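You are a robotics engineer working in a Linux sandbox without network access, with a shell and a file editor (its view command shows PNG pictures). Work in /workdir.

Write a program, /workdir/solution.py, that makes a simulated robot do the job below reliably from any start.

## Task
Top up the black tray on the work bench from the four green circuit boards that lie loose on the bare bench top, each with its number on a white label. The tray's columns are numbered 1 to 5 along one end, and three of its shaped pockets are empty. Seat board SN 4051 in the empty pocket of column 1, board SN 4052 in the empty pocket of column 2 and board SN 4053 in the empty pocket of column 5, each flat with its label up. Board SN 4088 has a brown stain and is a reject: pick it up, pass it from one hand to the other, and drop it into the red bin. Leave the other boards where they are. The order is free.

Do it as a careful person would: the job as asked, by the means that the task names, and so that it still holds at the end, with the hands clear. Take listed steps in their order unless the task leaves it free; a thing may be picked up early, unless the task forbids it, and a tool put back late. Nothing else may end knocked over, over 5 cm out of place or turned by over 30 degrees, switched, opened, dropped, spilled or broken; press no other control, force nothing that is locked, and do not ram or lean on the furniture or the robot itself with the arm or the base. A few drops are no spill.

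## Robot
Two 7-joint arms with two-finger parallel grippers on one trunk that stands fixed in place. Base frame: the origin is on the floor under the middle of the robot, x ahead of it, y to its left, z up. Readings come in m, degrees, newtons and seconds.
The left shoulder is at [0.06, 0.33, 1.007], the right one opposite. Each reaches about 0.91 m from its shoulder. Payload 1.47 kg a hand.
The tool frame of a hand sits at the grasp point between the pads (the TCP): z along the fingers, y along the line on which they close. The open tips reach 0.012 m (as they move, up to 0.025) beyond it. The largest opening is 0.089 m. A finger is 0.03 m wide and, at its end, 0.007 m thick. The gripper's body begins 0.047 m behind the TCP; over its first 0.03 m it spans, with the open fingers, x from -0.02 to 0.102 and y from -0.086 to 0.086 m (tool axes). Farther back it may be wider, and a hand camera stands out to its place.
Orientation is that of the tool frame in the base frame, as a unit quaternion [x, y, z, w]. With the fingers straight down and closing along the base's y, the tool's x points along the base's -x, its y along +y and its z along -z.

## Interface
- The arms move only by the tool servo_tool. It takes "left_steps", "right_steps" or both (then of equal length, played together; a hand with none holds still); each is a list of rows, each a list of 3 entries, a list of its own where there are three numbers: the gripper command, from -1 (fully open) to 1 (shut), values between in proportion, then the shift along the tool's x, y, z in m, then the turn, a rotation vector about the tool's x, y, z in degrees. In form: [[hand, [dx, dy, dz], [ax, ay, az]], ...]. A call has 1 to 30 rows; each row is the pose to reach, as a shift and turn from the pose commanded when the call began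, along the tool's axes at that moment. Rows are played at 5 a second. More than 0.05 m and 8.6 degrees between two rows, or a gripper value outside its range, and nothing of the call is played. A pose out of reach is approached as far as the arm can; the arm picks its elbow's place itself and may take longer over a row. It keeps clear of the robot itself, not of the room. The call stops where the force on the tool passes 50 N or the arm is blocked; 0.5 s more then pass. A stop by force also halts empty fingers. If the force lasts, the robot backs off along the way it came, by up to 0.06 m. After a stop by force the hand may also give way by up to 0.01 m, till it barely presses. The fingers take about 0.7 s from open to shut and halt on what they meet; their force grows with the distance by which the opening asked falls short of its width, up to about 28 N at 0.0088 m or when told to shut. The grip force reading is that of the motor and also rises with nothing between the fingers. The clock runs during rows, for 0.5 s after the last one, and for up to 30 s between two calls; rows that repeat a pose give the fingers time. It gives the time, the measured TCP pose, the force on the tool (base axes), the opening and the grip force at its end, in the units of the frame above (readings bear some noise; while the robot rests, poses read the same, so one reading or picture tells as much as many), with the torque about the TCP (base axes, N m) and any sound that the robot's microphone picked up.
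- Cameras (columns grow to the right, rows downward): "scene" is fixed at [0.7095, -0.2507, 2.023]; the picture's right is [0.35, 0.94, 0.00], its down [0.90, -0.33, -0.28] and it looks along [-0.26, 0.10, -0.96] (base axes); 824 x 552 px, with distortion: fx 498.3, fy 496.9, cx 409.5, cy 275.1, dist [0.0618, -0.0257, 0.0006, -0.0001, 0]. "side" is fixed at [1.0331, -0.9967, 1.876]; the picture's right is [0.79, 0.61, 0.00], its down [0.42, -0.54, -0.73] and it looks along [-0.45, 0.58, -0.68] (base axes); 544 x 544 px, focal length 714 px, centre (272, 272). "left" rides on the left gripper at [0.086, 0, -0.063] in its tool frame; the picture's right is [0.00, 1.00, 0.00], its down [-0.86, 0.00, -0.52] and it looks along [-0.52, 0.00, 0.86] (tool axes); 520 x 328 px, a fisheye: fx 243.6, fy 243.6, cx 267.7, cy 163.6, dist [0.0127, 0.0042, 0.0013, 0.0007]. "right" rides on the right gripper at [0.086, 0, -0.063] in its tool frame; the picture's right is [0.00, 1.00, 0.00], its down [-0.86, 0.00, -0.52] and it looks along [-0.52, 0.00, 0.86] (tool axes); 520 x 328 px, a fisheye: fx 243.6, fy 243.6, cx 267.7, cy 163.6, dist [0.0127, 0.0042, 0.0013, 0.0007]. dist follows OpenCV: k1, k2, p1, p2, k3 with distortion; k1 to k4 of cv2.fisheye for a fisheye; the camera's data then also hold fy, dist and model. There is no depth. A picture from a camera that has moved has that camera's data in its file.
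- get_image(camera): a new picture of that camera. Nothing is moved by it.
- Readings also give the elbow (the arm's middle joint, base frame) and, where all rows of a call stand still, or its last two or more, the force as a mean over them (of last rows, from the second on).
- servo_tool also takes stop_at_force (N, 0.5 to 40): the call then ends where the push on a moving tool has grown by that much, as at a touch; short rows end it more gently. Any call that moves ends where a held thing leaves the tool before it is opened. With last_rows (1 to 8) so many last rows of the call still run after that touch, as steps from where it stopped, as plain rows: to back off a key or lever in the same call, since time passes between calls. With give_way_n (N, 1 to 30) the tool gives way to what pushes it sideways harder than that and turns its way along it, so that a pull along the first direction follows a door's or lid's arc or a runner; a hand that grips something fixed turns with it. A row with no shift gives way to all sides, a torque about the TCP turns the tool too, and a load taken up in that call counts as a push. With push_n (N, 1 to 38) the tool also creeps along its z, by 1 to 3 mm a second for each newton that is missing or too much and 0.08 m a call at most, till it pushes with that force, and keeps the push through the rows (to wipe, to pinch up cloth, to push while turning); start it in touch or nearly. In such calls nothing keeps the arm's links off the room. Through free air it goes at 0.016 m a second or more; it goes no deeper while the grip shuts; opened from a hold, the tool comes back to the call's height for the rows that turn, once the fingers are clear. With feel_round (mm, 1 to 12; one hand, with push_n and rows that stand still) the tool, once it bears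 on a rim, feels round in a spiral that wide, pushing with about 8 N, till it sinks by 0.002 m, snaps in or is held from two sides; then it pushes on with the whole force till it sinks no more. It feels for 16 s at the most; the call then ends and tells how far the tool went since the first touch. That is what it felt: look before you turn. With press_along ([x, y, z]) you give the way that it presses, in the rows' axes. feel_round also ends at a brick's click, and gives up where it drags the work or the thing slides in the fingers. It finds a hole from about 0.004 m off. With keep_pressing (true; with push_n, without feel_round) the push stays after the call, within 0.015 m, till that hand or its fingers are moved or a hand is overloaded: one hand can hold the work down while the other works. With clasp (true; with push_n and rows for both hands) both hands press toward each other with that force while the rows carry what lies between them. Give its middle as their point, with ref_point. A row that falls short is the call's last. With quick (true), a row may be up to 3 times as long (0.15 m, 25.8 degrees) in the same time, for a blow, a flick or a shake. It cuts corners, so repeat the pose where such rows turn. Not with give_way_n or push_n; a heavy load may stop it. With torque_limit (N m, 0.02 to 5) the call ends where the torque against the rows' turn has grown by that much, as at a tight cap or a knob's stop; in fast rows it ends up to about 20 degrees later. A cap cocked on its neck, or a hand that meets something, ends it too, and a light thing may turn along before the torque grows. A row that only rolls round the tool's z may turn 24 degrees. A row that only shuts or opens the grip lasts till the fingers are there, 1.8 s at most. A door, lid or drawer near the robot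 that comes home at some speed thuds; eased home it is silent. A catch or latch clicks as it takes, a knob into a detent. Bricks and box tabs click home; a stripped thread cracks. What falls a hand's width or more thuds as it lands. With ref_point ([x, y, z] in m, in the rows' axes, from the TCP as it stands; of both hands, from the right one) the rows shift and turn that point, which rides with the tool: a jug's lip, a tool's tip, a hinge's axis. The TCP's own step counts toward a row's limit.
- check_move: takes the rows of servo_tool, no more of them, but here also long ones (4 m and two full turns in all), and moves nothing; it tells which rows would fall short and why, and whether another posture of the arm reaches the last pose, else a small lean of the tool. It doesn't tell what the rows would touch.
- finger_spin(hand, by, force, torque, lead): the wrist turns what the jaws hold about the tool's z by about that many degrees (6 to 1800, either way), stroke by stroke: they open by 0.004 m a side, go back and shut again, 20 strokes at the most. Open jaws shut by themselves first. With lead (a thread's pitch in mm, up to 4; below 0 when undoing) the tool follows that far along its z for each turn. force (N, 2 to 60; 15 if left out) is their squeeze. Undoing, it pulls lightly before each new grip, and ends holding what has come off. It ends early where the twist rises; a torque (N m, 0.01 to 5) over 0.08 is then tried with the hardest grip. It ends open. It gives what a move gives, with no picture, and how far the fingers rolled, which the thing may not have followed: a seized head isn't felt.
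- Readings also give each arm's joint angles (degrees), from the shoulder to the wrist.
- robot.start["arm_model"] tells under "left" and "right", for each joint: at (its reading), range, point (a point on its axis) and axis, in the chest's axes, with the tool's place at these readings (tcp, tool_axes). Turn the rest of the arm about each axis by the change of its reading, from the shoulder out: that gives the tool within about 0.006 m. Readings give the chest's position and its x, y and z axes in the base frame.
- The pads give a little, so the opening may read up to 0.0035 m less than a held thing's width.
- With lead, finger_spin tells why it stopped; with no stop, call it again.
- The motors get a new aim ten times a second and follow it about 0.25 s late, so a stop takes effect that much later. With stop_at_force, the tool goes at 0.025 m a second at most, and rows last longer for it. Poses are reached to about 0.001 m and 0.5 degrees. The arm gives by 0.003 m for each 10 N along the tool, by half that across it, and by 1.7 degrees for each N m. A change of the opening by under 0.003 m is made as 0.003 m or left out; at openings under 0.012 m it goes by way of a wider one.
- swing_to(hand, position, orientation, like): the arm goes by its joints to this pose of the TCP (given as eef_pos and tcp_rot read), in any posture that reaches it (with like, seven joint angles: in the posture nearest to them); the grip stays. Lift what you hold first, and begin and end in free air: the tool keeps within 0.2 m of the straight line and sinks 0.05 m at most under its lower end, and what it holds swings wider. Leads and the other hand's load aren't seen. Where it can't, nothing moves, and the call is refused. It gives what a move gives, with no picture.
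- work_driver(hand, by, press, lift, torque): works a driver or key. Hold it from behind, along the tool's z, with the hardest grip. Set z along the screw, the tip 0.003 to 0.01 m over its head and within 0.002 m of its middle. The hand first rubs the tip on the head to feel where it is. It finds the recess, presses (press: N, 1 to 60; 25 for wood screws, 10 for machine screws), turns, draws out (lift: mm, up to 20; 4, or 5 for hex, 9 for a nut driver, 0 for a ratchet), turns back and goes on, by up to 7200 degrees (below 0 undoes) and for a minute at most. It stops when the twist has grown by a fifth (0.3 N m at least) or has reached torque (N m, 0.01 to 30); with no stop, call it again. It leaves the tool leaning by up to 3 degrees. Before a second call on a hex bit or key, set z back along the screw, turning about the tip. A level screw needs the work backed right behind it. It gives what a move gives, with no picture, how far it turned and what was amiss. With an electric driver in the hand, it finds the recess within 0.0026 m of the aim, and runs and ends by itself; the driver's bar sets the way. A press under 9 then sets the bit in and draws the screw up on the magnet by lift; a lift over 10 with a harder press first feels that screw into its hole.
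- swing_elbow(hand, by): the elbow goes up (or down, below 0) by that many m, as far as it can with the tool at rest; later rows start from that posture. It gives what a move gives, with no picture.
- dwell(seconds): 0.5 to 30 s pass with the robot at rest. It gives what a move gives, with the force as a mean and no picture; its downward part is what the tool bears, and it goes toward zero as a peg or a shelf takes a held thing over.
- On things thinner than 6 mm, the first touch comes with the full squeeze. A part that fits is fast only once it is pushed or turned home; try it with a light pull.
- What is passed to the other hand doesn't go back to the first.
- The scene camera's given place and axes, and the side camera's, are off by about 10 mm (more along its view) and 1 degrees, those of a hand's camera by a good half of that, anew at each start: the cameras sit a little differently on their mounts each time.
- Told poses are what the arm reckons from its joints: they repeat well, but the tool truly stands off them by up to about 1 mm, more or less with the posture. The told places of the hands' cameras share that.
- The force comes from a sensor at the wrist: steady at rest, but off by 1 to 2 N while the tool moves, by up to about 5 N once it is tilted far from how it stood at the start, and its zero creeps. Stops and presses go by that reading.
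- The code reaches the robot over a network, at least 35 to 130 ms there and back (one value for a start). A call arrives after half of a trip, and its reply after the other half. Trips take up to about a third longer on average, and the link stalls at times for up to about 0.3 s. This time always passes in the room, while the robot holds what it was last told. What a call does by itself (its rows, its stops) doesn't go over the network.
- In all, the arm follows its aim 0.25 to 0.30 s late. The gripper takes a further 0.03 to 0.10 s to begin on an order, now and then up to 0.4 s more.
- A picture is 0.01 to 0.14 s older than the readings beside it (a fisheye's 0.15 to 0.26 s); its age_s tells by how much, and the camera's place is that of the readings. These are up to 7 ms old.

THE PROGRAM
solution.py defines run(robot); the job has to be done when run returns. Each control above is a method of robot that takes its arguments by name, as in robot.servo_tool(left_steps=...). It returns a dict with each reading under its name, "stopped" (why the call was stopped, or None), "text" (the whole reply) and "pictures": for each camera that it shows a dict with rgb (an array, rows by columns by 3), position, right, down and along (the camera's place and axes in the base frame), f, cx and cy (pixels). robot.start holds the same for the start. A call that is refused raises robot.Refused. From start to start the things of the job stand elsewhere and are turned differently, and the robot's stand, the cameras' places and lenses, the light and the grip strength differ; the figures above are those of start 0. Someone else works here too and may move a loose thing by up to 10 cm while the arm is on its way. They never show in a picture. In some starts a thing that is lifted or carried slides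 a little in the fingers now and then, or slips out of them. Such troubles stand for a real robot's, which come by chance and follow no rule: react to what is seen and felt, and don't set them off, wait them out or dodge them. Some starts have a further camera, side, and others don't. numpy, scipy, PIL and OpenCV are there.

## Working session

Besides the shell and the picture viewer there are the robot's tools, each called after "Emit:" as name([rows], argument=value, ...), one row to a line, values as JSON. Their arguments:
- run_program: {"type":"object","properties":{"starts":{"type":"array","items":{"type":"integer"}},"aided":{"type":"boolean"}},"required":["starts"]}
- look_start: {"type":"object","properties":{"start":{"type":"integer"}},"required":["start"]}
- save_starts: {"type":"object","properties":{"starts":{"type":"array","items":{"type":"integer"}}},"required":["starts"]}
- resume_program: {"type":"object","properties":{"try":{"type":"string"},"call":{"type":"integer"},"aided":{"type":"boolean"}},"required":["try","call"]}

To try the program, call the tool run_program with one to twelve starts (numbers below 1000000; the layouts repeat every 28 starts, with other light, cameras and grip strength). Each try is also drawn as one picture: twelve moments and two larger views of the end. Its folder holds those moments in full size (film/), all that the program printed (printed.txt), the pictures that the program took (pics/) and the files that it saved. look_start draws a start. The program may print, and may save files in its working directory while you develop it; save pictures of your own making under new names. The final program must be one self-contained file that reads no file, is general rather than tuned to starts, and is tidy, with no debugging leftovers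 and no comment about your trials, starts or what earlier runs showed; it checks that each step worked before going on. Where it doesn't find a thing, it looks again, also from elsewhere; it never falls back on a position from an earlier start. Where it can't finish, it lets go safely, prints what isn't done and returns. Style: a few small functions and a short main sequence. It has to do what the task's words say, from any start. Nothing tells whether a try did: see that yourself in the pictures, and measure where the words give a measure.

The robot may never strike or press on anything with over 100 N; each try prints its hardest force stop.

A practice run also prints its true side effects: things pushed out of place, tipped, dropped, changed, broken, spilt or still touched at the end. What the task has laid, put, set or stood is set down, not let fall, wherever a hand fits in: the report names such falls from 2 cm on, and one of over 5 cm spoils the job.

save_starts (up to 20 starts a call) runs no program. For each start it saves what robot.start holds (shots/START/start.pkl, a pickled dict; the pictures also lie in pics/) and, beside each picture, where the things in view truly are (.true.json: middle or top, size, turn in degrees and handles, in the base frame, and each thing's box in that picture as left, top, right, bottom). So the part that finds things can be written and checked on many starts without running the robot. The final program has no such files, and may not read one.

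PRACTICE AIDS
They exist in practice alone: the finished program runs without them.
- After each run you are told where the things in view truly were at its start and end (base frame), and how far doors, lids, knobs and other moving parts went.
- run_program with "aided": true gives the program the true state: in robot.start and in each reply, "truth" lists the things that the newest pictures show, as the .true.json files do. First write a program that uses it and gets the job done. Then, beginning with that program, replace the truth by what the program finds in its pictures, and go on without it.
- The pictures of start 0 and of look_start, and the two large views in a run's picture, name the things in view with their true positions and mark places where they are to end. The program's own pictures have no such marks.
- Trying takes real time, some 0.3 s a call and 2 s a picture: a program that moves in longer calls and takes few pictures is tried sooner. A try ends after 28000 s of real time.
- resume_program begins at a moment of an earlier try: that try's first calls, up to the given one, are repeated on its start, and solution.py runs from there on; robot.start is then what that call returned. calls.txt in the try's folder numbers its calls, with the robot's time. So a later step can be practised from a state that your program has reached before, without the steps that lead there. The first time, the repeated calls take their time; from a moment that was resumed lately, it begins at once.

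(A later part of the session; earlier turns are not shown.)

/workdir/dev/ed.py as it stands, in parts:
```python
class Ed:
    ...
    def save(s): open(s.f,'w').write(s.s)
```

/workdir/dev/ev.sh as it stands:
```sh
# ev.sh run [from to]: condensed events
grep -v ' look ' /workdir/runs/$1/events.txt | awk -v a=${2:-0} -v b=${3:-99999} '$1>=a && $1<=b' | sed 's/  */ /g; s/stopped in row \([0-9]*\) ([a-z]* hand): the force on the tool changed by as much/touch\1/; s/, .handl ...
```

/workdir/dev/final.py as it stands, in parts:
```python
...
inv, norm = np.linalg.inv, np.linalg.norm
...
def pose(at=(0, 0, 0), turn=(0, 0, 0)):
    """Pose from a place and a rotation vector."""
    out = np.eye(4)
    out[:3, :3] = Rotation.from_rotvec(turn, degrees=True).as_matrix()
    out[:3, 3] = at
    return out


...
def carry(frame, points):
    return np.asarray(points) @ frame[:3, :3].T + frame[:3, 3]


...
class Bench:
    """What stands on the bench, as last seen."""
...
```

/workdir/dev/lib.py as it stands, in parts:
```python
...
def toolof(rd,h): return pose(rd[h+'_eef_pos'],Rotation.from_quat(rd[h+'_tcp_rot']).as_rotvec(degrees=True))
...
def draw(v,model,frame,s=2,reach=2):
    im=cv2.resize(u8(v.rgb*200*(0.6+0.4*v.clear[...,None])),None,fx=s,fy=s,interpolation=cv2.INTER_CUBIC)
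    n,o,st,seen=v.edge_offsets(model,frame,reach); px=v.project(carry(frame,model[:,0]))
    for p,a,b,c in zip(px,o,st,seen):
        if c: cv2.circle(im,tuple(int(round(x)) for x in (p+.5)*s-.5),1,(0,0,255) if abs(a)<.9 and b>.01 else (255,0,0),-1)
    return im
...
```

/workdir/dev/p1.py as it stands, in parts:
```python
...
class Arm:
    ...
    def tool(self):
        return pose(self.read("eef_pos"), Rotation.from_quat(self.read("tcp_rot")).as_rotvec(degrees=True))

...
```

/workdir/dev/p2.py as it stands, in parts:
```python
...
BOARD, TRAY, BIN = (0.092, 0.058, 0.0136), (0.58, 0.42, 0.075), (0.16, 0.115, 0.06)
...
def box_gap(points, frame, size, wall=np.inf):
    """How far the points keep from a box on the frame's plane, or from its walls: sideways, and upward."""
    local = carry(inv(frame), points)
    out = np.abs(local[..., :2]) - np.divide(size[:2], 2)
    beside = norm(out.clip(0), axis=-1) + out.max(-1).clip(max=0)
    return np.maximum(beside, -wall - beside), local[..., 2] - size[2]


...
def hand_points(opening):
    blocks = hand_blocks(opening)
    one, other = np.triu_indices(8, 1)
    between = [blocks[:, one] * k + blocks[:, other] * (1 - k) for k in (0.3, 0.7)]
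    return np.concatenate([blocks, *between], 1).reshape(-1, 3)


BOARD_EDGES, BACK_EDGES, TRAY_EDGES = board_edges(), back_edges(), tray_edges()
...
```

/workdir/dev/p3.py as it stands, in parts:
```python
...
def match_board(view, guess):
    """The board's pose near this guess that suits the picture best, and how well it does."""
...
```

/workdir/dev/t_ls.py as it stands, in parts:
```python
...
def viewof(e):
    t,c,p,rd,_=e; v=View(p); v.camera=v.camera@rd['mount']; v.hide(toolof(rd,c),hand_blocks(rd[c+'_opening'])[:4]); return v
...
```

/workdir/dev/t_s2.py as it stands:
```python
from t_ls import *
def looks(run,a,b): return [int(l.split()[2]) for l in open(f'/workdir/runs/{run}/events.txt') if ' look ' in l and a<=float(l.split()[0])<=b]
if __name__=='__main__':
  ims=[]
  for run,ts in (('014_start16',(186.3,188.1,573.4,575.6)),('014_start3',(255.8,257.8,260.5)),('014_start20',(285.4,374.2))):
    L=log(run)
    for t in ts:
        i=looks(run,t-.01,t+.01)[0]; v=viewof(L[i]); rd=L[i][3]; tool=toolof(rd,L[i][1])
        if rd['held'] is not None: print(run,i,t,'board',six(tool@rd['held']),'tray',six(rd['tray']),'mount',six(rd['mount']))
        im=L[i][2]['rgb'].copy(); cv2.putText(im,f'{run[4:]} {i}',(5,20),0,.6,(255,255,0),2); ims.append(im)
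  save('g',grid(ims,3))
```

Emit:
run_program(starts=[347,348,349,350,351,352,353,354,355,356,357,358])

```text
start 347: the program ran to its end; ended at 382 s after 203 calls; force stops 0; side effects: none; picture: runs/030_start347/film.png
truly, at the start (base frame, m): circuit board middle [0.468, 0.197, 0.887], turned -17.0 degrees; rework bin middle [0.627, -0.484, 0.91], turned -6.0 degrees; circuit board middle [0.653, 0.389, 0.887], turned -46.0 degrees; station tray pocket B1 top [0.66, 0.031, 0.911], turned -90.0 degrees; circuit board middle [0.645, 0.217, 0.887], turned 110.0 degrees; station tray pocket B2 top [0.66, -0.042, 0.911], turned -90.0 degrees; circuit board middle [0.792, -0.395, 0.887], turned 72.0 degrees; station tray pocket A5 top [0.548, -0.263, 0.911], turned -90.0 degrees; circuit board middle [0.548, -0.189, 0.918], turned -90.0 degrees; circuit board middle [0.548, -0.116, 0.918], turned -91.0 degrees; circuit board middle [0.548, -0.042, 0.918], turned -91.0 degrees; circuit board middle [0.548, 0.032, 0.918], turned -90.0 degrees; circuit board middle [0.66, -0.189, 0.918], turned -90.0 degrees; circuit board middle [0.66, -0.117, 0.918], turned -90.0 degrees; circuit board middle [0.661, -0.262, 0.918], turned -89.0 degrees
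truly, at the end (base frame, m): circuit board middle [0.598, -0.484, 0.891], turned -99.0 degrees; rework bin middle [0.626, -0.484, 0.91], turned -6.0 degrees; circuit board middle [0.659, 0.031, 0.918], turned -89.0 degrees; station tray pocket B1 top [0.66, 0.031, 0.911], turned -90.0 degrees; circuit board middle [0.66, -0.043, 0.918], turned -90.0 degrees; station tray pocket B2 top [0.66, -0.042, 0.911], turned -90.0 degrees; circuit board middle [0.549, -0.264, 0.918], turned -90.0 degrees; station tray pocket A5 top [0.548, -0.263, 0.911], turned -90.0 degrees
truly, parts that move: green start button slides from 0 (shut) to 4 (open) mm: -0 at the start, -0 to -0 on the way, -0 at the end; white near button slides from 0 (shut) to 4 (open) mm: -0 at the start, -0 to -0 on the way, -0 at the end; black far button slides from 0 (shut) to 4 (open) mm: -0 at the start, -0 to -0 on the way, -0 at the end; drive switch turns from 0 (shut) to 90 (open) degrees: 0 at the start, 0 to 0 on the way, 0 at the end; clamp switch turns from 0 (shut) to 90 (open) degrees: 0 at the start, 0 to 0 on the way, 0 at the end; tester power switch turns from 0 (shut) to 90 (open) degrees: 0 at the start, 0 to 0 on the way, 0 at the end; tester lid turns from 0 (shut) to 100 (open) degrees: 100 at the start, 100 to 100 on the way, 100 at the end; yellow read button slides from 0 (shut) to 4 (open) mm: -0 at the start, -0 to -0 on the way, -0 at the end
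done 4053 98
done 4088 204
done 4052 290
done 4051 372

start 348: the program ran to its end; ended at 379 s after 201 calls; force stops 0; side effects: none; picture: runs/030_start348/film.png
truly, at the start (base frame, m): circuit board middle [0.436, 0.446, 0.887], turned 68.0 degrees; rework bin middle [0.497, -0.44, 0.91], turned 1.0 degrees; circuit board middle [0.537, 0.282, 0.887], turned 0.0 degrees; station tray pocket B1 top [0.61, 0.001, 0.911], turned -90.0 degrees; circuit board middle [0.422, 0.276, 0.887], turned -4.0 degrees; station tray pocket B2 top [0.61, -0.073, 0.911], turned -90.0 degrees; circuit board middle [0.725, -0.469, 0.887], turned 123.0 degrees; station tray pocket A5 top [0.498, -0.293, 0.911], turned -90.0 degrees; circuit board middle [0.498, -0.146, 0.918], turned -91.0 degrees; circuit board middle [0.498, -0.219, 0.918], turned -90.0 degrees; circuit board middle [0.498, -0.072, 0.918], turned -91.0 degrees; circuit board middle [0.498, 0.001, 0.918], turned -90.0 degrees; circuit board middle [0.61, -0.147, 0.918], turned -90.0 degrees; circuit board middle [0.61, -0.219, 0.918], turned -90.0 degrees; circuit board middle [0.61, -0.293, 0.918], turned -89.0 degrees; station tray middle [0.66, -0.146, 0.917], turned -90.0 degrees
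truly, at the end (base frame, m): circuit board middle [0.476, -0.437, 0.891], turned -93.0 degrees; rework bin middle [0.497, -0.44, 0.91], turned 1.0 degrees; circuit board middle [0.611, -0.001, 0.918], turned -90.0 degrees; station tray pocket B1 top [0.61, 0.001, 0.911], turned -90.0 degrees; circuit board middle [0.611, -0.074, 0.918], turned -90.0 degrees; station tray pocket B2 top [0.61, -0.073, 0.911], turned -90.0 degrees; circuit board middle [0.498, -0.295, 0.918], turned -91.0 degrees; station tray pocket A5 top [0.498, -0.293, 0.911], turned -90.0 degrees
truly, parts that move: green start button slides from 0 (shut) to 4 (open) mm: -0 at the start, -0 to -0 on the way, -0 at the end; white near button slides from 0 (shut) to 4 (open) mm: -0 at the start, -0 to -0 on the way, -0 at the end; black far button slides from 0 (shut) to 4 (open) mm: -0 at the start, -0 to -0 on the way, -0 at the end; drive switch turns from 0 (shut) to 90 (open) degrees: 0 at the start, 0 to 0 on the way, 0 at the end; clamp switch turns from 0 (shut) to 90 (open) degrees: 0 at the start, 0 to 0 on the way, 0 at the end; red stop button slides from 0 (shut) to 7 (open) mm: 0 at the start, 0 to 0 on the way, 0 at the end; tester power switch turns from 0 (shut) to 90 (open) degrees: 0 at the start, 0 to 0 on the way, 0 at the end; tester lid turns from 0 (shut) to 100 (open) degrees: 100 at the start, 100 to 100 on the way, 100 at the end
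done 4053 98
done 4052 188
done 4051 270
done 4088 374

start 349: the program ran to its end; ended at 667 s after 351 calls; force stops 0; side effects: none; picture: runs/030_start349/film.png
truly, at the start (base frame, m): circuit board middle [0.466, 0.476, 0.887], turned -171.0 degrees; rework bin middle [0.46, -0.269, 0.91], turned 180.0 degrees; circuit board middle [0.573, 0.454, 0.887], turned -85.0 degrees; station tray pocket B1 top [0.61, 0.178, 0.911], turned -90.0 degrees; circuit board middle [0.583, 0.333, 0.887], turned 116.0 degrees; station tray pocket B2 top [0.61, 0.104, 0.911], turned -90.0 degrees; circuit board middle [0.778, -0.409, 0.887], turned 95.0 degrees; station tray pocket A5 top [0.498, -0.116, 0.911], turned -90.0 degrees; circuit board middle [0.498, -0.042, 0.918], turned -90.0 degrees; circuit board middle [0.498, 0.031, 0.918], turned -91.0 degrees; circuit board middle [0.498, 0.178, 0.918], turned -90.0 degrees; circuit board middle [0.498, 0.105, 0.918], turned -91.0 degrees; circuit board middle [0.61, -0.042, 0.918], turned -90.0 degrees; circuit board middle [0.61, -0.116, 0.918], turned -89.0 degrees; circuit board middle [0.61, 0.03, 0.918], turned -90.0 degrees; station tray middle [0.66, 0.031, 0.917], turned -90.0 degrees
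truly, at the end (base frame, m): circuit board middle [0.431, -0.262, 0.891], turned -94.0 degrees; rework bin middle [0.46, -0.269, 0.91], turned 180.0 degrees; circuit board middle [0.61, 0.179, 0.918], turned -89.0 degrees; station tray pocket B1 top [0.61, 0.178, 0.911], turned -90.0 degrees; circuit board middle [0.61, 0.104, 0.918], turned -90.0 degrees; station tray pocket B2 top [0.61, 0.104, 0.911], turned -90.0 degrees; circuit board middle [0.499, -0.117, 0.918], turned -90.0 degrees; station tray pocket A5 top [0.498, -0.116, 0.911], turned -90.0 degrees
truly, parts that move: tester power switch turns from 0 (shut) to 90 (open) degrees: 0 at the start, 0 to 0 on the way, 0 at the end; white near button slides from 0 (shut) to 4 (open) mm: -0 at the start, -0 to -0 on the way, -0 at the end; black far button slides from 0 (shut) to 4 (open) mm: -0 at the start, -0 to -0 on the way, -0 at the end; drive switch turns from 0 (shut) to 90 (open) degrees: 0 at the start, 0 to 0 on the way, 0 at the end; red stop button slides from 0 (shut) to 7 (open) mm: 0 at the start, 0 to 0 on the way, 0 at the end; clamp switch turns from 0 (shut) to 90 (open) degrees: 0 at the start, 0 to 0 on the way, 0 at the end; red air valve turns from 0 (shut) to 90 (open) degrees: 0 at the start, 0 to 0 on the way, 0 at the end; green start button slides from 0 (shut) to 4 (open) mm: -0 at the start, -0 to -0 on the way, -0 at the end
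Setback: the board slipped out of the left hand
Setback: the board slipped out of the left hand
done 4052 224
Setback: the board slipped out of the left hand
Setback: the board slipped out of the left hand
done 4088 449
done 4053 521
Setback: the board slipped out of the left hand
done 4051 658

start 350: the program ran to its end; ended at 524 s after 282 calls; force stops 0; side effects: none; picture: runs/030_start350/film.png
truly, at the start (base frame, m): circuit board middle [0.438, 0.568, 0.887], turned 61.0 degrees; rework bin middle [0.549, -0.455, 0.91], turned 170.0 degrees; circuit board middle [0.588, 0.33, 0.887], turned 7.0 degrees; station tray pocket B1 top [0.61, 0.095, 0.914], turned -90.0 degrees; circuit board middle [0.481, 0.248, 0.887], turned 167.0 degrees; station tray pocket B2 top [0.61, 0.021, 0.913], turned -90.0 degrees; circuit board middle [0.759, -0.469, 0.887], turned 50.0 degrees; station tray pocket A5 top [0.498, -0.199, 0.911], turned -90.0 degrees; circuit board middle [0.498, -0.124, 0.919], turned -90.0 degrees; circuit board middle [0.498, -0.051, 0.919], turned -91.0 degrees; circuit board middle [0.498, 0.023, 0.92], turned -91.0 degrees; circuit board middle [0.498, 0.096, 0.92], turned -90.0 degrees; circuit board middle [0.61, -0.124, 0.919], turned -90.0 degrees; circuit board middle [0.61, -0.198, 0.918], turned -91.0 degrees; circuit board middle [0.61, -0.051, 0.919], turned -90.0 degrees; station tray middle [0.66, -0.052, 0.919], turned -90.0 degrees
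truly, at the end (base frame, m): circuit board middle [0.521, -0.451, 0.891], turned -104.0 degrees; rework bin middle [0.548, -0.455, 0.91], turned 170.0 degrees; circuit board middle [0.607, 0.095, 0.92], turned -90.0 degrees; station tray pocket B1 top [0.61, 0.095, 0.914], turned -90.0 degrees; circuit board middle [0.61, 0.021, 0.92], turned -90.0 degrees; station tray pocket B2 top [0.61, 0.021, 0.913], turned -90.0 degrees; circuit board middle [0.497, -0.198, 0.918], turned -90.0 degrees; station tray pocket A5 top [0.498, -0.199, 0.911], turned -90.0 degrees
truly, parts that move: green start button slides from 0 (shut) to 4 (open) mm: -0 at the start, -0 to -0 on the way, -0 at the end; white near button slides from 0 (shut) to 4 (open) mm: -0 at the start, -0 to -0 on the way, -0 at the end; black far button slides from 0 (shut) to 4 (open) mm: -0 at the start, -0 to -0 on the way, -0 at the end; drive switch turns from 0 (shut) to 90 (open) degrees: 0 at the start, 0 to 0 on the way, 0 at the end; clamp switch turns from 0 (shut) to 90 (open) degrees: 0 at the start, 0 to 0 on the way, 0 at the end; red stop button slides from 0 (shut) to 7 (open) mm: 0 at the start, 0 to 0 on the way, 0 at the end; tester power switch turns from 0 (shut) to 90 (open) degrees: 0 at the start, 0 to 0 on the way, 0 at the end; test probes slides from 0 (shut) to 3 (open) mm: -0 at the start, -0 to -0 on the way, -0 at the end
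done 4052 118
Setback: the board slipped out of the left hand
Setback: the board is not where it was expected
Setback: the board slipped out of the left hand
done 4051 339
done 4053 414
done 4088 518

start 351: the program ran to its end; ended at 471 s after 240 calls; force stops 0; side effects: none; picture: runs/030_start351/film.png
truly, at the start (base frame, m): circuit board middle [0.539, 0.313, 0.887], turned 122.0 degrees; rework bin middle [0.46, -0.521, 0.91], turned 180.0 degrees; circuit board middle [0.574, 0.184, 0.887], turned 30.0 degrees; station tray pocket B1 top [0.61, -0.077, 0.911], turned -90.0 degrees; circuit board middle [0.426, 0.06, 0.887], turned -74.0 degrees; station tray pocket B2 top [0.61, -0.151, 0.911], turned -90.0 degrees; circuit board middle [0.674, -0.585, 0.887], turned -137.0 degrees; station tray pocket A5 top [0.498, -0.371, 0.911], turned -90.0 degrees; circuit board middle [0.498, -0.224, 0.918], turned -91.0 degrees; circuit board middle [0.497, -0.15, 0.918], turned -91.0 degrees; circuit board middle [0.498, -0.297, 0.918], turned -90.0 degrees; circuit board middle [0.498, -0.077, 0.918], turned -90.0 degrees; circuit board middle [0.61, -0.225, 0.918], turned -90.0 degrees; circuit board middle [0.61, -0.297, 0.918], turned -90.0 degrees; tester power switch middle [0.697, 0.16, 0.966], turned to 0.0 degrees (shut 0.0, open 90.0); circuit board middle [0.61, -0.371, 0.918], turned -89.0 degrees
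truly, at the end (base frame, m): circuit board middle [0.433, -0.52, 0.891], turned -89.0 degrees; rework bin middle [0.46, -0.521, 0.91], turned 180.0 degrees; circuit board middle [0.611, -0.078, 0.918], turned -90.0 degrees; station tray pocket B1 top [0.61, -0.077, 0.911], turned -90.0 degrees; circuit board middle [0.61, -0.152, 0.918], turned -90.0 degrees; station tray pocket B2 top [0.61, -0.151, 0.911], turned -90.0 degrees; circuit board middle [0.498, -0.371, 0.918], turned -90.0 degrees; station tray pocket A5 top [0.498, -0.371, 0.911], turned -90.0 degrees
truly, parts that move: tester power switch turns from 0 (shut) to 90 (open) degrees: 0 at the start, 0 to 0 on the way, 0 at the end; green start button slides from 0 (shut) to 4 (open) mm: -0 at the start, -0 to -0 on the way, -0 at the end; white near button slides from 0 (shut) to 4 (open) mm: -0 at the start, -0 to -0 on the way, -0 at the end; black far button slides from 0 (shut) to 4 (open) mm: -0 at the start, -0 to -0 on the way, -0 at the end; red stop button slides from 0 (shut) to 7 (open) mm: 0 at the start, 0 to 0 on the way, 0 at the end; drive switch turns from 0 (shut) to 90 (open) degrees: 0 at the start, 0 to 0 on the way, 0 at the end; clamp switch turns from 0 (shut) to 90 (open) degrees: 0 at the start, 0 to 0 on the way, 0 at the end; tester lid turns from 0 (shut) to 100 (open) degrees: 100 at the start, 100 to 100 on the way, 100 at the end
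Setback: the board slipped out of the right hand
done 4052 215
done 4051 300
done 4053 362
done 4088 466

start 352: the program ran to its end; ended at 434 s after 224 calls; force stops 0; side effects: none; picture: runs/030_start352/film.png
truly, at the start (base frame, m): circuit board middle [0.527, 0.404, 0.887], turned 94.0 degrees; rework bin middle [0.534, -0.449, 0.91], turned 166.0 degrees; circuit board middle [0.533, 0.244, 0.887], turned 36.0 degrees; station tray pocket B1 top [0.61, 0.009, 0.911], turned -90.0 degrees; circuit board middle [0.471, 0.132, 0.887], turned 94.0 degrees; station tray pocket B2 top [0.61, -0.065, 0.911], turned -90.0 degrees; circuit board middle [0.661, -0.668, 0.887], turned -57.0 degrees; station tray pocket A5 top [0.498, -0.285, 0.911], turned -90.0 degrees; circuit board middle [0.498, 0.009, 0.918], turned -90.0 degrees; circuit board middle [0.498, -0.211, 0.918], turned -90.0 degrees; circuit board middle [0.498, -0.138, 0.918], turned -91.0 degrees; circuit board middle [0.498, -0.064, 0.918], turned -91.0 degrees; tester power switch middle [0.697, 0.21, 0.966], turned to 0.0 degrees (shut 0.0, open 90.0); circuit board middle [0.61, -0.211, 0.918], turned -90.0 degrees; circuit board middle [0.61, -0.139, 0.918], turned -90.0 degrees; circuit board middle [0.61, -0.285, 0.918], turned -89.0 degrees
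truly, at the end (base frame, m): circuit board middle [0.512, -0.44, 0.891], turned -105.0 degrees; rework bin middle [0.534, -0.449, 0.91], turned 166.0 degrees; circuit board middle [0.612, 0.009, 0.918], turned -90.0 degrees; station tray pocket B1 top [0.61, 0.009, 0.911], turned -90.0 degrees; circuit board middle [0.61, -0.065, 0.918], turned -91.0 degrees; station tray pocket B2 top [0.61, -0.065, 0.911], turned -90.0 degrees; circuit board middle [0.498, -0.285, 0.918], turned -90.0 degrees; station tray pocket A5 top [0.498, -0.285, 0.911], turned -90.0 degrees
truly, parts that move: tester power switch turns from 0 (shut) to 90 (open) degrees: 0 at the start, 0 to 0 on the way, 0 at the end; green start button slides from 0 (shut) to 4 (open) mm: -0 at the start, -0 to -0 on the way, -0 at the end; white near button slides from 0 (shut) to 4 (open) mm: -0 at the start, -0 to -0 on the way, -0 at the end; black far button slides from 0 (shut) to 4 (open) mm: -0 at the start, -0 to -0 on the way, -0 at the end; red stop button slides from 0 (shut) to 7 (open) mm: 0 at the start, 0 to 0 on the way, 0 at the end; drive switch turns from 0 (shut) to 90 (open) degrees: 0 at the start, 0 to 0 on the way, 0 at the end; clamp switch turns from 0 (shut) to 90 (open) degrees: 0 at the start, 0 to 0 on the way, 0 at the end; red air valve turns from 0 (shut) to 90 (open) degrees: 0 at the start, 0 to 0 on the way, 0 at the end
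done 4052 178
done 4051 264
done 4053 329
done 4088 428

start 353: the program ran to its end; ended at 663 s after 343 calls; force stops 0; side effects: none; picture: runs/030_start353/film.png
truly, at the start (base frame, m): circuit board middle [0.487, 0.512, 0.887], turned -115.0 degrees; rework bin middle [0.508, -0.426, 0.91], turned -61.0 degrees; circuit board middle [0.544, 0.361, 0.887], turned -106.0 degrees; station tray pocket B1 top [0.61, 0.072, 0.911], turned -90.0 degrees; circuit board middle [0.597, 0.203, 0.887], turned 151.0 degrees; station tray pocket B2 top [0.61, -0.002, 0.911], turned -90.0 degrees; circuit board middle [0.671, -0.353, 0.887], turned -105.0 degrees; station tray pocket A5 top [0.498, -0.222, 0.911], turned -90.0 degrees; circuit board middle [0.498, -0.148, 0.918], turned -90.0 degrees; circuit board middle [0.498, -0.075, 0.918], turned -91.0 degrees; circuit board middle [0.498, -0.001, 0.918], turned -91.0 degrees; circuit board middle [0.498, 0.072, 0.918], turned -90.0 degrees; circuit board middle [0.61, -0.148, 0.918], turned -90.0 degrees; circuit board middle [0.61, -0.222, 0.918], turned -89.0 degrees; circuit board middle [0.61, -0.076, 0.918], turned -90.0 degrees; station tray middle [0.66, -0.075, 0.917], turned -90.0 degrees
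truly, at the end (base frame, m): circuit board middle [0.516, -0.446, 0.891], turned 42.0 degrees; rework bin middle [0.508, -0.427, 0.91], turned -61.0 degrees; circuit board middle [0.61, 0.073, 0.918], turned -90.0 degrees; station tray pocket B1 top [0.61, 0.072, 0.911], turned -90.0 degrees; circuit board middle [0.61, -0.002, 0.918], turned -90.0 degrees; station tray pocket B2 top [0.61, -0.002, 0.911], turned -90.0 degrees; circuit board middle [0.498, -0.224, 0.918], turned -90.0 degrees; station tray pocket A5 top [0.498, -0.222, 0.911], turned -90.0 degrees
truly, parts that move: green start button slides from 0 (shut) to 4 (open) mm: -0 at the start, -0 to -0 on the way, -0 at the end; white near button slides from 0 (shut) to 4 (open) mm: -0 at the start, -0 to -0 on the way, -0 at the end; drive switch turns from 0 (shut) to 90 (open) degrees: 0 at the start, 0 to 0 on the way, 0 at the end; black far button slides from 0 (shut) to 4 (open) mm: -0 at the start, -0 to -0 on the way, -0 at the end; clamp switch turns from 0 (shut) to 90 (open) degrees: 0 at the start, 0 to 0 on the way, 0 at the end; red stop button slides from 0 (shut) to 7 (open) mm: 0 at the start, 0 to 0 on the way, 0 at the end; tester power switch turns from 0 (shut) to 90 (open) degrees: 0 at the start, 0 to 0 on the way, 0 at the end; test probes slides from 0 (shut) to 3 (open) mm: -0 at the start, -0 to -0 on the way, -0 at the end
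Setback: the board is not where it was expected
done 4052 249
done 4053 314
Setback: the board slipped out of the left hand
Setback: the board slipped out of the left hand
done 4051 542
done 4088 658

start 354: the program ran to its end; ended at 874 s after 447 calls; force stops 0; side effects: none; picture: runs/030_start354/film.png
truly, at the start (base frame, m): circuit board middle [0.505, 0.478, 0.887], turned 80.0 degrees; rework bin middle [0.51, -0.437, 0.91], turned -180.0 degrees; circuit board middle [0.605, 0.177, 0.887], turned -176.0 degrees; station tray pocket B1 top [0.66, 0.01, 0.911], turned -90.0 degrees; circuit board middle [0.499, 0.339, 0.887], turned -159.0 degrees; station tray pocket B2 top [0.66, -0.063, 0.911], turned -90.0 degrees; circuit board middle [0.744, -0.462, 0.887], turned 2.0 degrees; station tray pocket A5 top [0.548, -0.284, 0.911], turned -90.0 degrees; circuit board middle [0.548, 0.011, 0.918], turned -90.0 degrees; circuit board middle [0.548, -0.137, 0.918], turned -91.0 degrees; circuit board middle [0.548, -0.21, 0.918], turned -90.0 degrees; circuit board middle [0.548, -0.063, 0.918], turned -91.0 degrees; circuit board middle [0.66, -0.138, 0.918], turned -90.0 degrees; circuit board middle [0.66, -0.21, 0.918], turned -90.0 degrees; tester power switch middle [0.747, 0.21, 0.966], turned to 0.0 degrees (shut 0.0, open 90.0)
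truly, at the end (base frame, m): circuit board middle [0.489, -0.438, 0.891], turned -82.0 degrees; rework bin middle [0.509, -0.437, 0.91], turned 180.0 degrees; circuit board middle [0.661, 0.01, 0.918], turned -90.0 degrees; station tray pocket B1 top [0.66, 0.01, 0.911], turned -90.0 degrees; circuit board middle [0.661, -0.064, 0.918], turned -90.0 degrees; station tray pocket B2 top [0.66, -0.063, 0.911], turned -90.0 degrees; circuit board middle [0.548, -0.284, 0.918], turned -91.0 degrees; station tray pocket A5 top [0.548, -0.284, 0.911], turned -90.0 degrees
truly, parts that move: tester power switch turns from 0 (shut) to 90 (open) degrees: 0 at the start, 0 to 0 on the way, 0 at the end; green start button slides from 0 (shut) to 4 (open) mm: -0 at the start, -0 to -0 on the way, -0 at the end; white near button slides from 0 (shut) to 4 (open) mm: -0 at the start, -0 to -0 on the way, -0 at the end; black far button slides from 0 (shut) to 4 (open) mm: -0 at the start, -0 to -0 on the way, -0 at the end; drive switch turns from 0 (shut) to 90 (open) degrees: 0 at the start, 0 to 0 on the way, 0 at the end; clamp switch turns from 0 (shut) to 90 (open) degrees: 0 at the start, 0 to 0 on the way, 0 at the end; red stop button slides from 0 (shut) to 7 (open) mm: 0 at the start, 0 to 0 on the way, 0 at the end; test probes slides from 0 (shut) to 3 (open) mm: -0 at the start, -0 to -0 on the way, -0 at the end
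done 4051 124
Setback: the board is not where it was expected
Setback: the fingers met something
Setback: the fingers met something
Setback: the fingers met something
Setback: the fingers met something
Setback: the fingers met something
Setback: the fingers met something
done 4053 594
Setback: the board slipped out of the left hand
done 4052 761
done 4088 870

start 355: the program ran to its end; ended at 666 s after 371 calls; force stops 0; side effects: none; picture: runs/030_start355/film.png
truly, at the start (base frame, m): circuit board middle [0.513, 0.263, 0.887], turned 82.0 degrees; rework bin middle [0.46, -0.52, 0.91], turned 180.0 degrees; circuit board middle [0.592, 0.093, 0.887], turned -173.0 degrees; station tray pocket B1 top [0.61, -0.073, 0.911], turned -90.0 degrees; circuit board middle [0.476, 0.093, 0.887], turned -164.0 degrees; station tray pocket B2 top [0.61, -0.147, 0.911], turned -90.0 degrees; circuit board middle [0.776, -0.597, 0.887], turned 87.0 degrees; station tray pocket A5 top [0.498, -0.367, 0.911], turned -90.0 degrees; circuit board middle [0.498, -0.073, 0.918], turned -90.0 degrees; circuit board middle [0.498, -0.22, 0.918], turned -91.0 degrees; circuit board middle [0.497, -0.146, 0.918], turned -91.0 degrees; circuit board middle [0.498, -0.293, 0.918], turned -90.0 degrees; circuit board middle [0.61, -0.221, 0.918], turned -90.0 degrees; circuit board middle [0.61, -0.293, 0.918], turned -90.0 degrees
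truly, at the end (base frame, m): circuit board middle [0.442, -0.517, 0.891], turned -78.0 degrees; rework bin middle [0.459, -0.52, 0.91], turned -180.0 degrees; circuit board middle [0.61, -0.074, 0.918], turned -90.0 degrees; station tray pocket B1 top [0.609, -0.073, 0.911], turned -90.0 degrees; circuit board middle [0.61, -0.148, 0.918], turned -90.0 degrees; station tray pocket B2 top [0.609, -0.147, 0.911], turned -90.0 degrees; circuit board middle [0.498, -0.368, 0.918], turned -90.0 degrees; station tray pocket A5 top [0.497, -0.367, 0.911], turned -90.0 degrees
truly, parts that move: green start button slides from 0 (shut) to 4 (open) mm: -0 at the start, -0 to -0 on the way, -0 at the end; tester power switch turns from 0 (shut) to 90 (open) degrees: 0 at the start, 0 to 0 on the way, 0 at the end; white near button slides from 0 (shut) to 4 (open) mm: -0 at the start, -0 to -0 on the way, -0 at the end; black far button slides from 0 (shut) to 4 (open) mm: -0 at the start, -0 to -0 on the way, -0 at the end; drive switch turns from 0 (shut) to 90 (open) degrees: 0 at the start, 0 to 0 on the way, 0 at the end; clamp switch turns from 0 (shut) to 90 (open) degrees: 0 at the start, 0 to 0 on the way, 0 at the end; red stop button slides from 0 (shut) to 7 (open) mm: 0 at the start, 0 to 0 on the way, 0 at the end; test probes slides from 0 (shut) to 3 (open) mm: -0 at the start, -0 to -0 on the way, -0 at the end
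done 4052 120
Setback: the board is not where it was expected
done 4053 241
Setback: the board slipped out of the right hand
Setback: the board slipped out of the right hand
Setback: the board slipped out of the right hand
done 4051 565
done 4088 662

start 356: the program ran to its end; ended at 524 s after 280 calls; force stops 0; side effects: none; picture: runs/030_start356/film.png
truly, at the start (base frame, m): circuit board middle [0.147, 0.544, 0.887], turned -47.0 degrees; rework bin middle [0.607, 0.044, 0.91], turned -135.0 degrees; circuit board middle [0.23, 0.644, 0.887], turned 26.0 degrees; station tray pocket B1 top [0.397, 0.466, 0.911], turned -45.0 degrees; circuit board middle [0.165, 0.421, 0.887], turned -24.0 degrees; station tray pocket B2 top [0.449, 0.414, 0.911], turned -45.0 degrees; circuit board middle [0.899, 0.279, 0.887], turned 25.0 degrees; station tray pocket A5 top [0.525, 0.179, 0.911], turned -45.0 degrees; green start button middle [0.18, 0.803, 0.961], slid to -0.0 (shut 0.0, open 0.004); tester power switch middle [0.309, 0.677, 0.966], turned to 0.0 degrees (shut 0.0, open 90.0); tester lid middle [0.435, 0.93, 1.096], turned to 100.0 degrees (shut 0.0, open 100.0); yellow read button middle [0.052, 1.073, 0.914], slid to -0.0 (shut 0.0, open 0.004)
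truly, at the end (base frame, m): circuit board middle [0.59, 0.033, 0.891], turned -34.0 degrees; rework bin middle [0.606, 0.043, 0.91], turned -135.0 degrees; circuit board middle [0.398, 0.464, 0.918], turned -45.0 degrees; station tray pocket B1 top [0.397, 0.466, 0.911], turned -45.0 degrees; circuit board middle [0.449, 0.412, 0.918], turned -45.0 degrees; station tray pocket B2 top [0.449, 0.414, 0.911], turned -45.0 degrees; circuit board middle [0.525, 0.178, 0.918], turned -45.0 degrees; station tray pocket A5 top [0.525, 0.179, 0.911], turned -45.0 degrees
truly, parts that move: green start button slides from 0 (shut) to 4 (open) mm: -0 at the start, -0 to -0 on the way, -0 at the end; tester power switch turns from 0 (shut) to 90 (open) degrees: 0 at the start, 0 to 0 on the way, 0 at the end; tester lid turns from 0 (shut) to 100 (open) degrees: 100 at the start, 100 to 100 on the way, 100 at the end; yellow read button slides from 0 (shut) to 4 (open) mm: -0 at the start, -0 to -0 on the way, -0 at the end; test probes slides from 0 (shut) to 3 (open) mm: -0 at the start, -0 to -0 on the way, -0 at the end; drive switch turns from 0 (shut) to 90 (open) degrees: 0 at the start, 0 to 0 on the way, 0 at the end; clamp switch turns from 0 (shut) to 90 (open) degrees: 0 at the start, 0 to 0 on the way, 0 at the end; white near button slides from 0 (shut) to 4 (open) mm: -0 at the start, -0 to -0 on the way, -0 at the end
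SWING
done 4052 134
Setback: the board slipped out of the left hand
done 4053 220
Setback: the board slipped out of the left hand
done 4088 400
done 4051 517

start 357: the program ran to its end; ended at 359 s after 199 calls; force stops 0; side effects: none; picture: runs/030_start357/film.png
truly, at the start (base frame, m): circuit board middle [0.557, 0.587, 0.887], turned -8.0 degrees; rework bin middle [0.523, -0.382, 0.91], turned -139.0 degrees; circuit board middle [0.596, 0.358, 0.887], turned 176.0 degrees; station tray pocket B1 top [0.61, 0.124, 0.911], turned -90.0 degrees; circuit board middle [0.434, 0.264, 0.887], turned 164.0 degrees; station tray pocket B2 top [0.61, 0.05, 0.911], turned -90.0 degrees; circuit board middle [0.774, -0.312, 0.887], turned 129.0 degrees; station tray pocket A5 top [0.498, -0.17, 0.911], turned -90.0 degrees; circuit board middle [0.498, 0.124, 0.918], turned -90.0 degrees; circuit board middle [0.498, -0.096, 0.918], turned -90.0 degrees; circuit board middle [0.498, -0.023, 0.918], turned -91.0 degrees; circuit board middle [0.498, 0.051, 0.918], turned -91.0 degrees; circuit board middle [0.61, -0.096, 0.918], turned -90.0 degrees; circuit board middle [0.61, -0.17, 0.918], turned -89.0 degrees; circuit board middle [0.61, -0.024, 0.918], turned -90.0 degrees; tester power switch middle [0.697, 0.26, 0.966], turned to 0.0 degrees (shut 0.0, open 90.0)
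truly, at the end (base frame, m): circuit board middle [0.497, -0.392, 0.891], turned -39.0 degrees; rework bin middle [0.523, -0.382, 0.91], turned -139.0 degrees; circuit board middle [0.611, 0.122, 0.918], turned -90.0 degrees; station tray pocket B1 top [0.61, 0.124, 0.911], turned -90.0 degrees; circuit board middle [0.61, 0.05, 0.918], turned -91.0 degrees; station tray pocket B2 top [0.61, 0.05, 0.911], turned -90.0 degrees; circuit board middle [0.498, -0.171, 0.918], turned -91.0 degrees; station tray pocket A5 top [0.498, -0.17, 0.911], turned -90.0 degrees
truly, parts that move: tester power switch turns from 0 (shut) to 90 (open) degrees: 0 at the start, 0 to 0 on the way, 0 at the end; white near button slides from 0 (shut) to 4 (open) mm: -0 at the start, -0 to -0 on the way, -0 at the end; black far button slides from 0 (shut) to 4 (open) mm: -0 at the start, -0 to -0 on the way, -0 at the end; drive switch turns from 0 (shut) to 90 (open) degrees: 0 at the start, 0 to 0 on the way, 0 at the end; clamp switch turns from 0 (shut) to 90 (open) degrees: 0 at the start, 0 to 0 on the way, 0 at the end; red stop button slides from 0 (shut) to 7 (open) mm: 0 at the start, 0 to 0 on the way, 0 at the end; green start button slides from 0 (shut) to 4 (open) mm: -0 at the start, -0 to -0 on the way, -0 at the end; test probes slides from 0 (shut) to 3 (open) mm: -0 at the start, -0 to -0 on the way, -0 at the end
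done 4052 116
WRONG NUMBER? 4053 [-0.47589109 -0.53925668 -0.53416844  0.66977926]
done 4053 189
done 4051 258
done 4088 354

start 358: the program ran to its end; ended at 739 s after 402 calls; force stops 0; side effects: none; picture: runs/030_start358/film.png
truly, at the start (base frame, m): circuit board middle [0.432, 0.337, 0.887], turned 38.0 degrees; rework bin middle [0.479, -0.447, 0.91], turned -1.0 degrees; circuit board middle [0.557, 0.194, 0.887], turned 13.0 degrees; station tray pocket B1 top [0.61, -0.009, 0.911], turned -90.0 degrees; circuit board middle [0.434, 0.142, 0.887], turned -82.0 degrees; station tray pocket B2 top [0.61, -0.083, 0.911], turned -90.0 degrees; circuit board middle [0.78, -0.565, 0.887], turned -40.0 degrees; station tray pocket A5 top [0.498, -0.303, 0.911], turned -90.0 degrees; circuit board middle [0.498, -0.229, 0.918], turned -90.0 degrees; circuit board middle [0.498, -0.156, 0.918], turned -91.0 degrees; circuit board middle [0.498, -0.082, 0.918], turned -91.0 degrees; circuit board middle [0.61, -0.229, 0.918], turned -90.0 degrees; circuit board middle [0.61, -0.157, 0.918], turned -90.0 degrees; circuit board middle [0.61, -0.303, 0.918], turned -89.0 degrees; circuit board middle [0.498, -0.009, 0.918], turned -90.0 degrees; station tray middle [0.66, -0.156, 0.917], turned -90.0 degrees
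truly, at the end (base frame, m): circuit board middle [0.456, -0.45, 0.891], turned -87.0 degrees; rework bin middle [0.479, -0.447, 0.91], turned -1.0 degrees; circuit board middle [0.61, -0.008, 0.918], turned -90.0 degrees; station tray pocket B1 top [0.61, -0.009, 0.911], turned -90.0 degrees; circuit board middle [0.61, -0.084, 0.918], turned -90.0 degrees; station tray pocket B2 top [0.61, -0.083, 0.911], turned -90.0 degrees; circuit board middle [0.498, -0.304, 0.918], turned -91.0 degrees; station tray pocket A5 top [0.498, -0.303, 0.911], turned -90.0 degrees
truly, parts that move: white near button slides from 0 (shut) to 4 (open) mm: -0 at the start, -0 to -0 on the way, -0 at the end; black far button slides from 0 (shut) to 4 (open) mm: -0 at the start, -0 to -0 on the way, -0 at the end; drive switch turns from 0 (shut) to 90 (open) degrees: 0 at the start, 0 to 0 on the way, 0 at the end; clamp switch turns from 0 (shut) to 90 (open) degrees: 0 at the start, 0 to 0 on the way, 0 at the end; red stop button slides from 0 (shut) to 7 (open) mm: 0 at the start, 0 to 0 on the way, 0 at the end; green start button slides from 0 (shut) to 4 (open) mm: -0 at the start, -0 to -0 on the way, -0 at the end; tester power switch turns from 0 (shut) to 90 (open) degrees: 0 at the start, 0 to 0 on the way, 0 at the end; test probes slides from 0 (shut) to 3 (open) mm: -0 at the start, -0 to -0 on the way, -0 at the end
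Setback: the board is not where it was expected
Setback: the board slipped out of the right hand
done 4052 238
Setback: the board slipped out of the left hand
Setback: the board slipped out of the left hand
Setback: the board slipped out of the left hand
done 4051 530
done 4053 632
done 4088 734
```

```bash
cd /workdir; sh dev/ev.sh 030_start354 124 580 | grep -E 'PICK|STOP|TROUBLE|SLIDE|opening' | cut -c1-150; sh dev/ev.sh 030_start356 | grep -A3 -B3 SWING | cut -c1-170; grep -h -E 'read|IDENT' runs/030_start357/events.txt | cut -c1-90
```

```text
 143.7 TROUBLE the board is not where it was expected ['fit_board', 'identify']
 181.4 SLIDE [ 690. -397.2 880.9 0. -0.2 -97.7] [ 690. -442.2 880.8 -0. -0. -97.7]
 191.9 opening right 0.0 [ 0.1 0.6 -0.2]
 200.2 STOP right ['slide', 'make_room'] stopped in row 11 (right hand): the force on the tool changed by as mu [-0.4 0.3 0.6] [ 0.6931 -0.4032 0.909 
 224.7 PICK right [ 690.8 -441.3 881.3 1.5 -1.8 -98.1] 90/0 1.5 goal [168. 147. 8. -0. -0. -0.]
 239.1 STOP right ['pick'] stopped in row 8 (right hand): the force on the tool changed by as muc [0. 0.5 0. ] [ 0.6857 -0.4049 0.9177] []
 239.1 TROUBLE the fingers met something ['pick', 'attempt']
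 282.9 PICK right [ 691.1 -441.2 880.9 1.2 -1.8 -98.2] 90/0 1.6 goal [168. 147. 8. -0. -0. 0.]
 297.2 STOP right ['pick'] stopped in row 8 (right hand): the force on the tool changed by as muc [0.2 0.4 0. ] [ 0.6863 -0.4046 0.9172] []
 297.2 TROUBLE the fingers met something ['pick', 'attempt']
 337.4 PICK right [ 691. -440.7 881.2 1.1 -1.9 -97.9] 90/0 1.8 goal [168. 147. 8. -0. -0. -0.]
 350.9 STOP right ['pick'] stopped in row 8 (right hand): the force on the tool changed by as muc [0.2 0.7 0.3] [ 0.6861 -0.405 0.9172] []
 350.9 TROUBLE the fingers met something ['pick', 'attempt']
 392.3 PICK right [ 690.8 -441.1 881. 1.2 -1.7 -98. ] 90/0 1.9 goal [168. 147. 8. -0. -0. 0.]
 406.4 STOP right ['pick'] stopped in row 8 (right hand): the force on the tool changed by as muc [0. 0.2 0.3] [ 0.6858 -0.4042 0.9178] []
 406.4 TROUBLE the fingers met something ['pick', 'attempt']
 447.1 PICK right [ 690.6 -441.3 880.5 0.7 -1.6 -97.9] 90/0 1.6 goal [168. 147. 8. 0. -0. 0.]
 461.1 STOP right ['pick'] stopped in row 7 (right hand): the force on the tool changed by as muc [ 0.1 0.4 -0.2] [ 0.6854 -0.4056 0.917 ] []
 461.1 TROUBLE the fingers met something ['pick', 'attempt']
 499.6 PICK right [ 690.7 -440.7 881.1 0.9 -1.5 -97.8] 90/0 2.0 goal [168. 147. 8. -0. 0. -0.]
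 512.5 STOP right ['pick'] stopped in row 8 (right hand): the force on the tool changed by as muc [ 0.3 0.4 -0.3] [ 0.6855 -0.4049 0.9178] []
 512.5 TROUBLE the fingers met something ['pick', 'attempt']
 552.2 PICK right [ 691.1 -440.4 880.9 0.9 -1.9 -97.9] 180/10 2.6 goal [168. 147. 8. -0. 0. -0.]
 569.8 opening right 0.0352 [-0.1 1. -0.2]
 41.1 survey tray [ 539. 402.3 910. -0.4 -0.6 -134.7] bin [608. 45.3 879. 0. 0. 44. ] boards [[896, 281, -62], [221, 644, -62], [159, 419, -116], [139, 544, -134]]
 51.4 ELBOW left 1.113 1.1189 [-28.5 -78.1 -4.5 152.9 -4.5 105.1 17.6] time_s: 51.4 left_eef_pos: [0.1452, 0.4039, 1.0356] left_tcp_rot: [0.912, 0.409,
 51.4 loose [159. 419. 909.] [ 165.4 419.9 880.2 -2.5 -0.4 -113.4]
 51.4 SWING left ['travel', 'reach', 'look_at', 'identify'] [40.94 0.11 1.04 -0.11 0.03 7.37] [ 50.06 0.17 1.02 -8.38 12.44 -146.06] [-28.5 -78.1 -4.5 152.9 -4.5 105.1 17
 55.7 posture from [-28. -71. -4. 141. -4. 110. 18.]
 59.8 posture left True [ -56. -48. -2. 132. 5. 109. -152.]
 70.6 read [1.25 0. 0.99 2.57]
  61.1 read [1.17 0.   0.89 2.39]
  61.1 IDENT 4052 [433.4 262.4 880.4   0.6  -0.7  73.5]
 115.7 read [0.75 0.   0.54 2.  ]
 146.0 read [0.94 0.79 0.   2.04]
 146.0 IDENT 4053 [ 773.6 -313.2  880.5    1.4    0.1   39.3]
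 189.2 read [0.06 0.   0.01 1.21]
 216.8 read [0.   1.13 1.14 2.57]
 216.8 IDENT 4051 [596.1 356.5 880.2   1.2  -1.1  85.8]
 257.9 read [0.   0.4  0.43 1.8 ]
 278.0 read [2.53 2.17 1.8  0.  ]
 278.0 IDENT 4088 [557.8 586.4 880.8   0.7  -1.3 -98.2]
```

```bash
cd /workdir/dev && cat > t_f.py <<'E'
from t_s2 import *
run='030_start354'; L=log(run); i=looks(run,230,239)[-1]; e=L[i]; v=viewof(e); print(e[0])
g=pose(np.array([690.8,-441.3,881.3])/1000,(1.5,-1.8,-98.1)); b,s=match_board(v,g); print(six(b),s)
tray=e[3]['tray']; tool=toolof(e[3],'right'); print(six(tray),six(tool),e[3]['right_opening'])
stop=tool.copy(); stop[:3,3]=(0.6857,-0.4049,0.9177)
B=Bench(); B.tray=tray
pts=carry(stop,hand_points(.034)); bs,ab=box_gap(pts,B.foot,TRAY,.012); k=np.argsort(np.maximum(bs,ab))[:5]; print(hand_points(.034)[k],bs[k],ab[k])
print('wall in tool',carry(inv(stop)@B.foot,[(carry(inv(B.foot),stop[:3,3])[0],TRAY[1]/2,TRAY[2])]))
save('g',draw(v,BOARD_EDGES,b,2))
E
python t_f.py; grep -n -E ' 23[0-9]\.' ../runs/030_start354/calls.txt; ls ../runs/030_start354/film
```

```text
hover
[ 690.9 -439.4  880.4   -0.4   -0.9  -97.2] 0.6787722375146995
[ 715.9 -135.   911.8   -0.5   -0.8  179.9] [ 684.5 -406.   937.4  179.3  -12.6    3.1] 0.0335
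[[-0.013  -0.0548 -0.0385]
 [-0.0052 -0.0548 -0.0385]
 [ 0.0052 -0.0548 -0.0385]
 [ 0.013  -0.0548 -0.0385]
 [-0.013  -0.0503 -0.0385]] [0.0032 0.0043 0.0058 0.0068 0.0077] [0.0019 0.0022 0.0025 0.0027 0.002 ]
wall in tool [[-0.0072 -0.0589 -0.0365]]
110:110 230.4 s servo_tool
111:111 231.8 s servo_tool
112:112 236.8 s servo_tool
113:113 236.8 s get_image
114:114 239.1 s servo_tool
00_0s.png
01_30s.png
02_69s.png
03_124s.png
04_174s.png
05_244s.png
06_324s.png
07_438s.png
08_549s.png
09_657s.png
10_771s.png
11_874s.png
```

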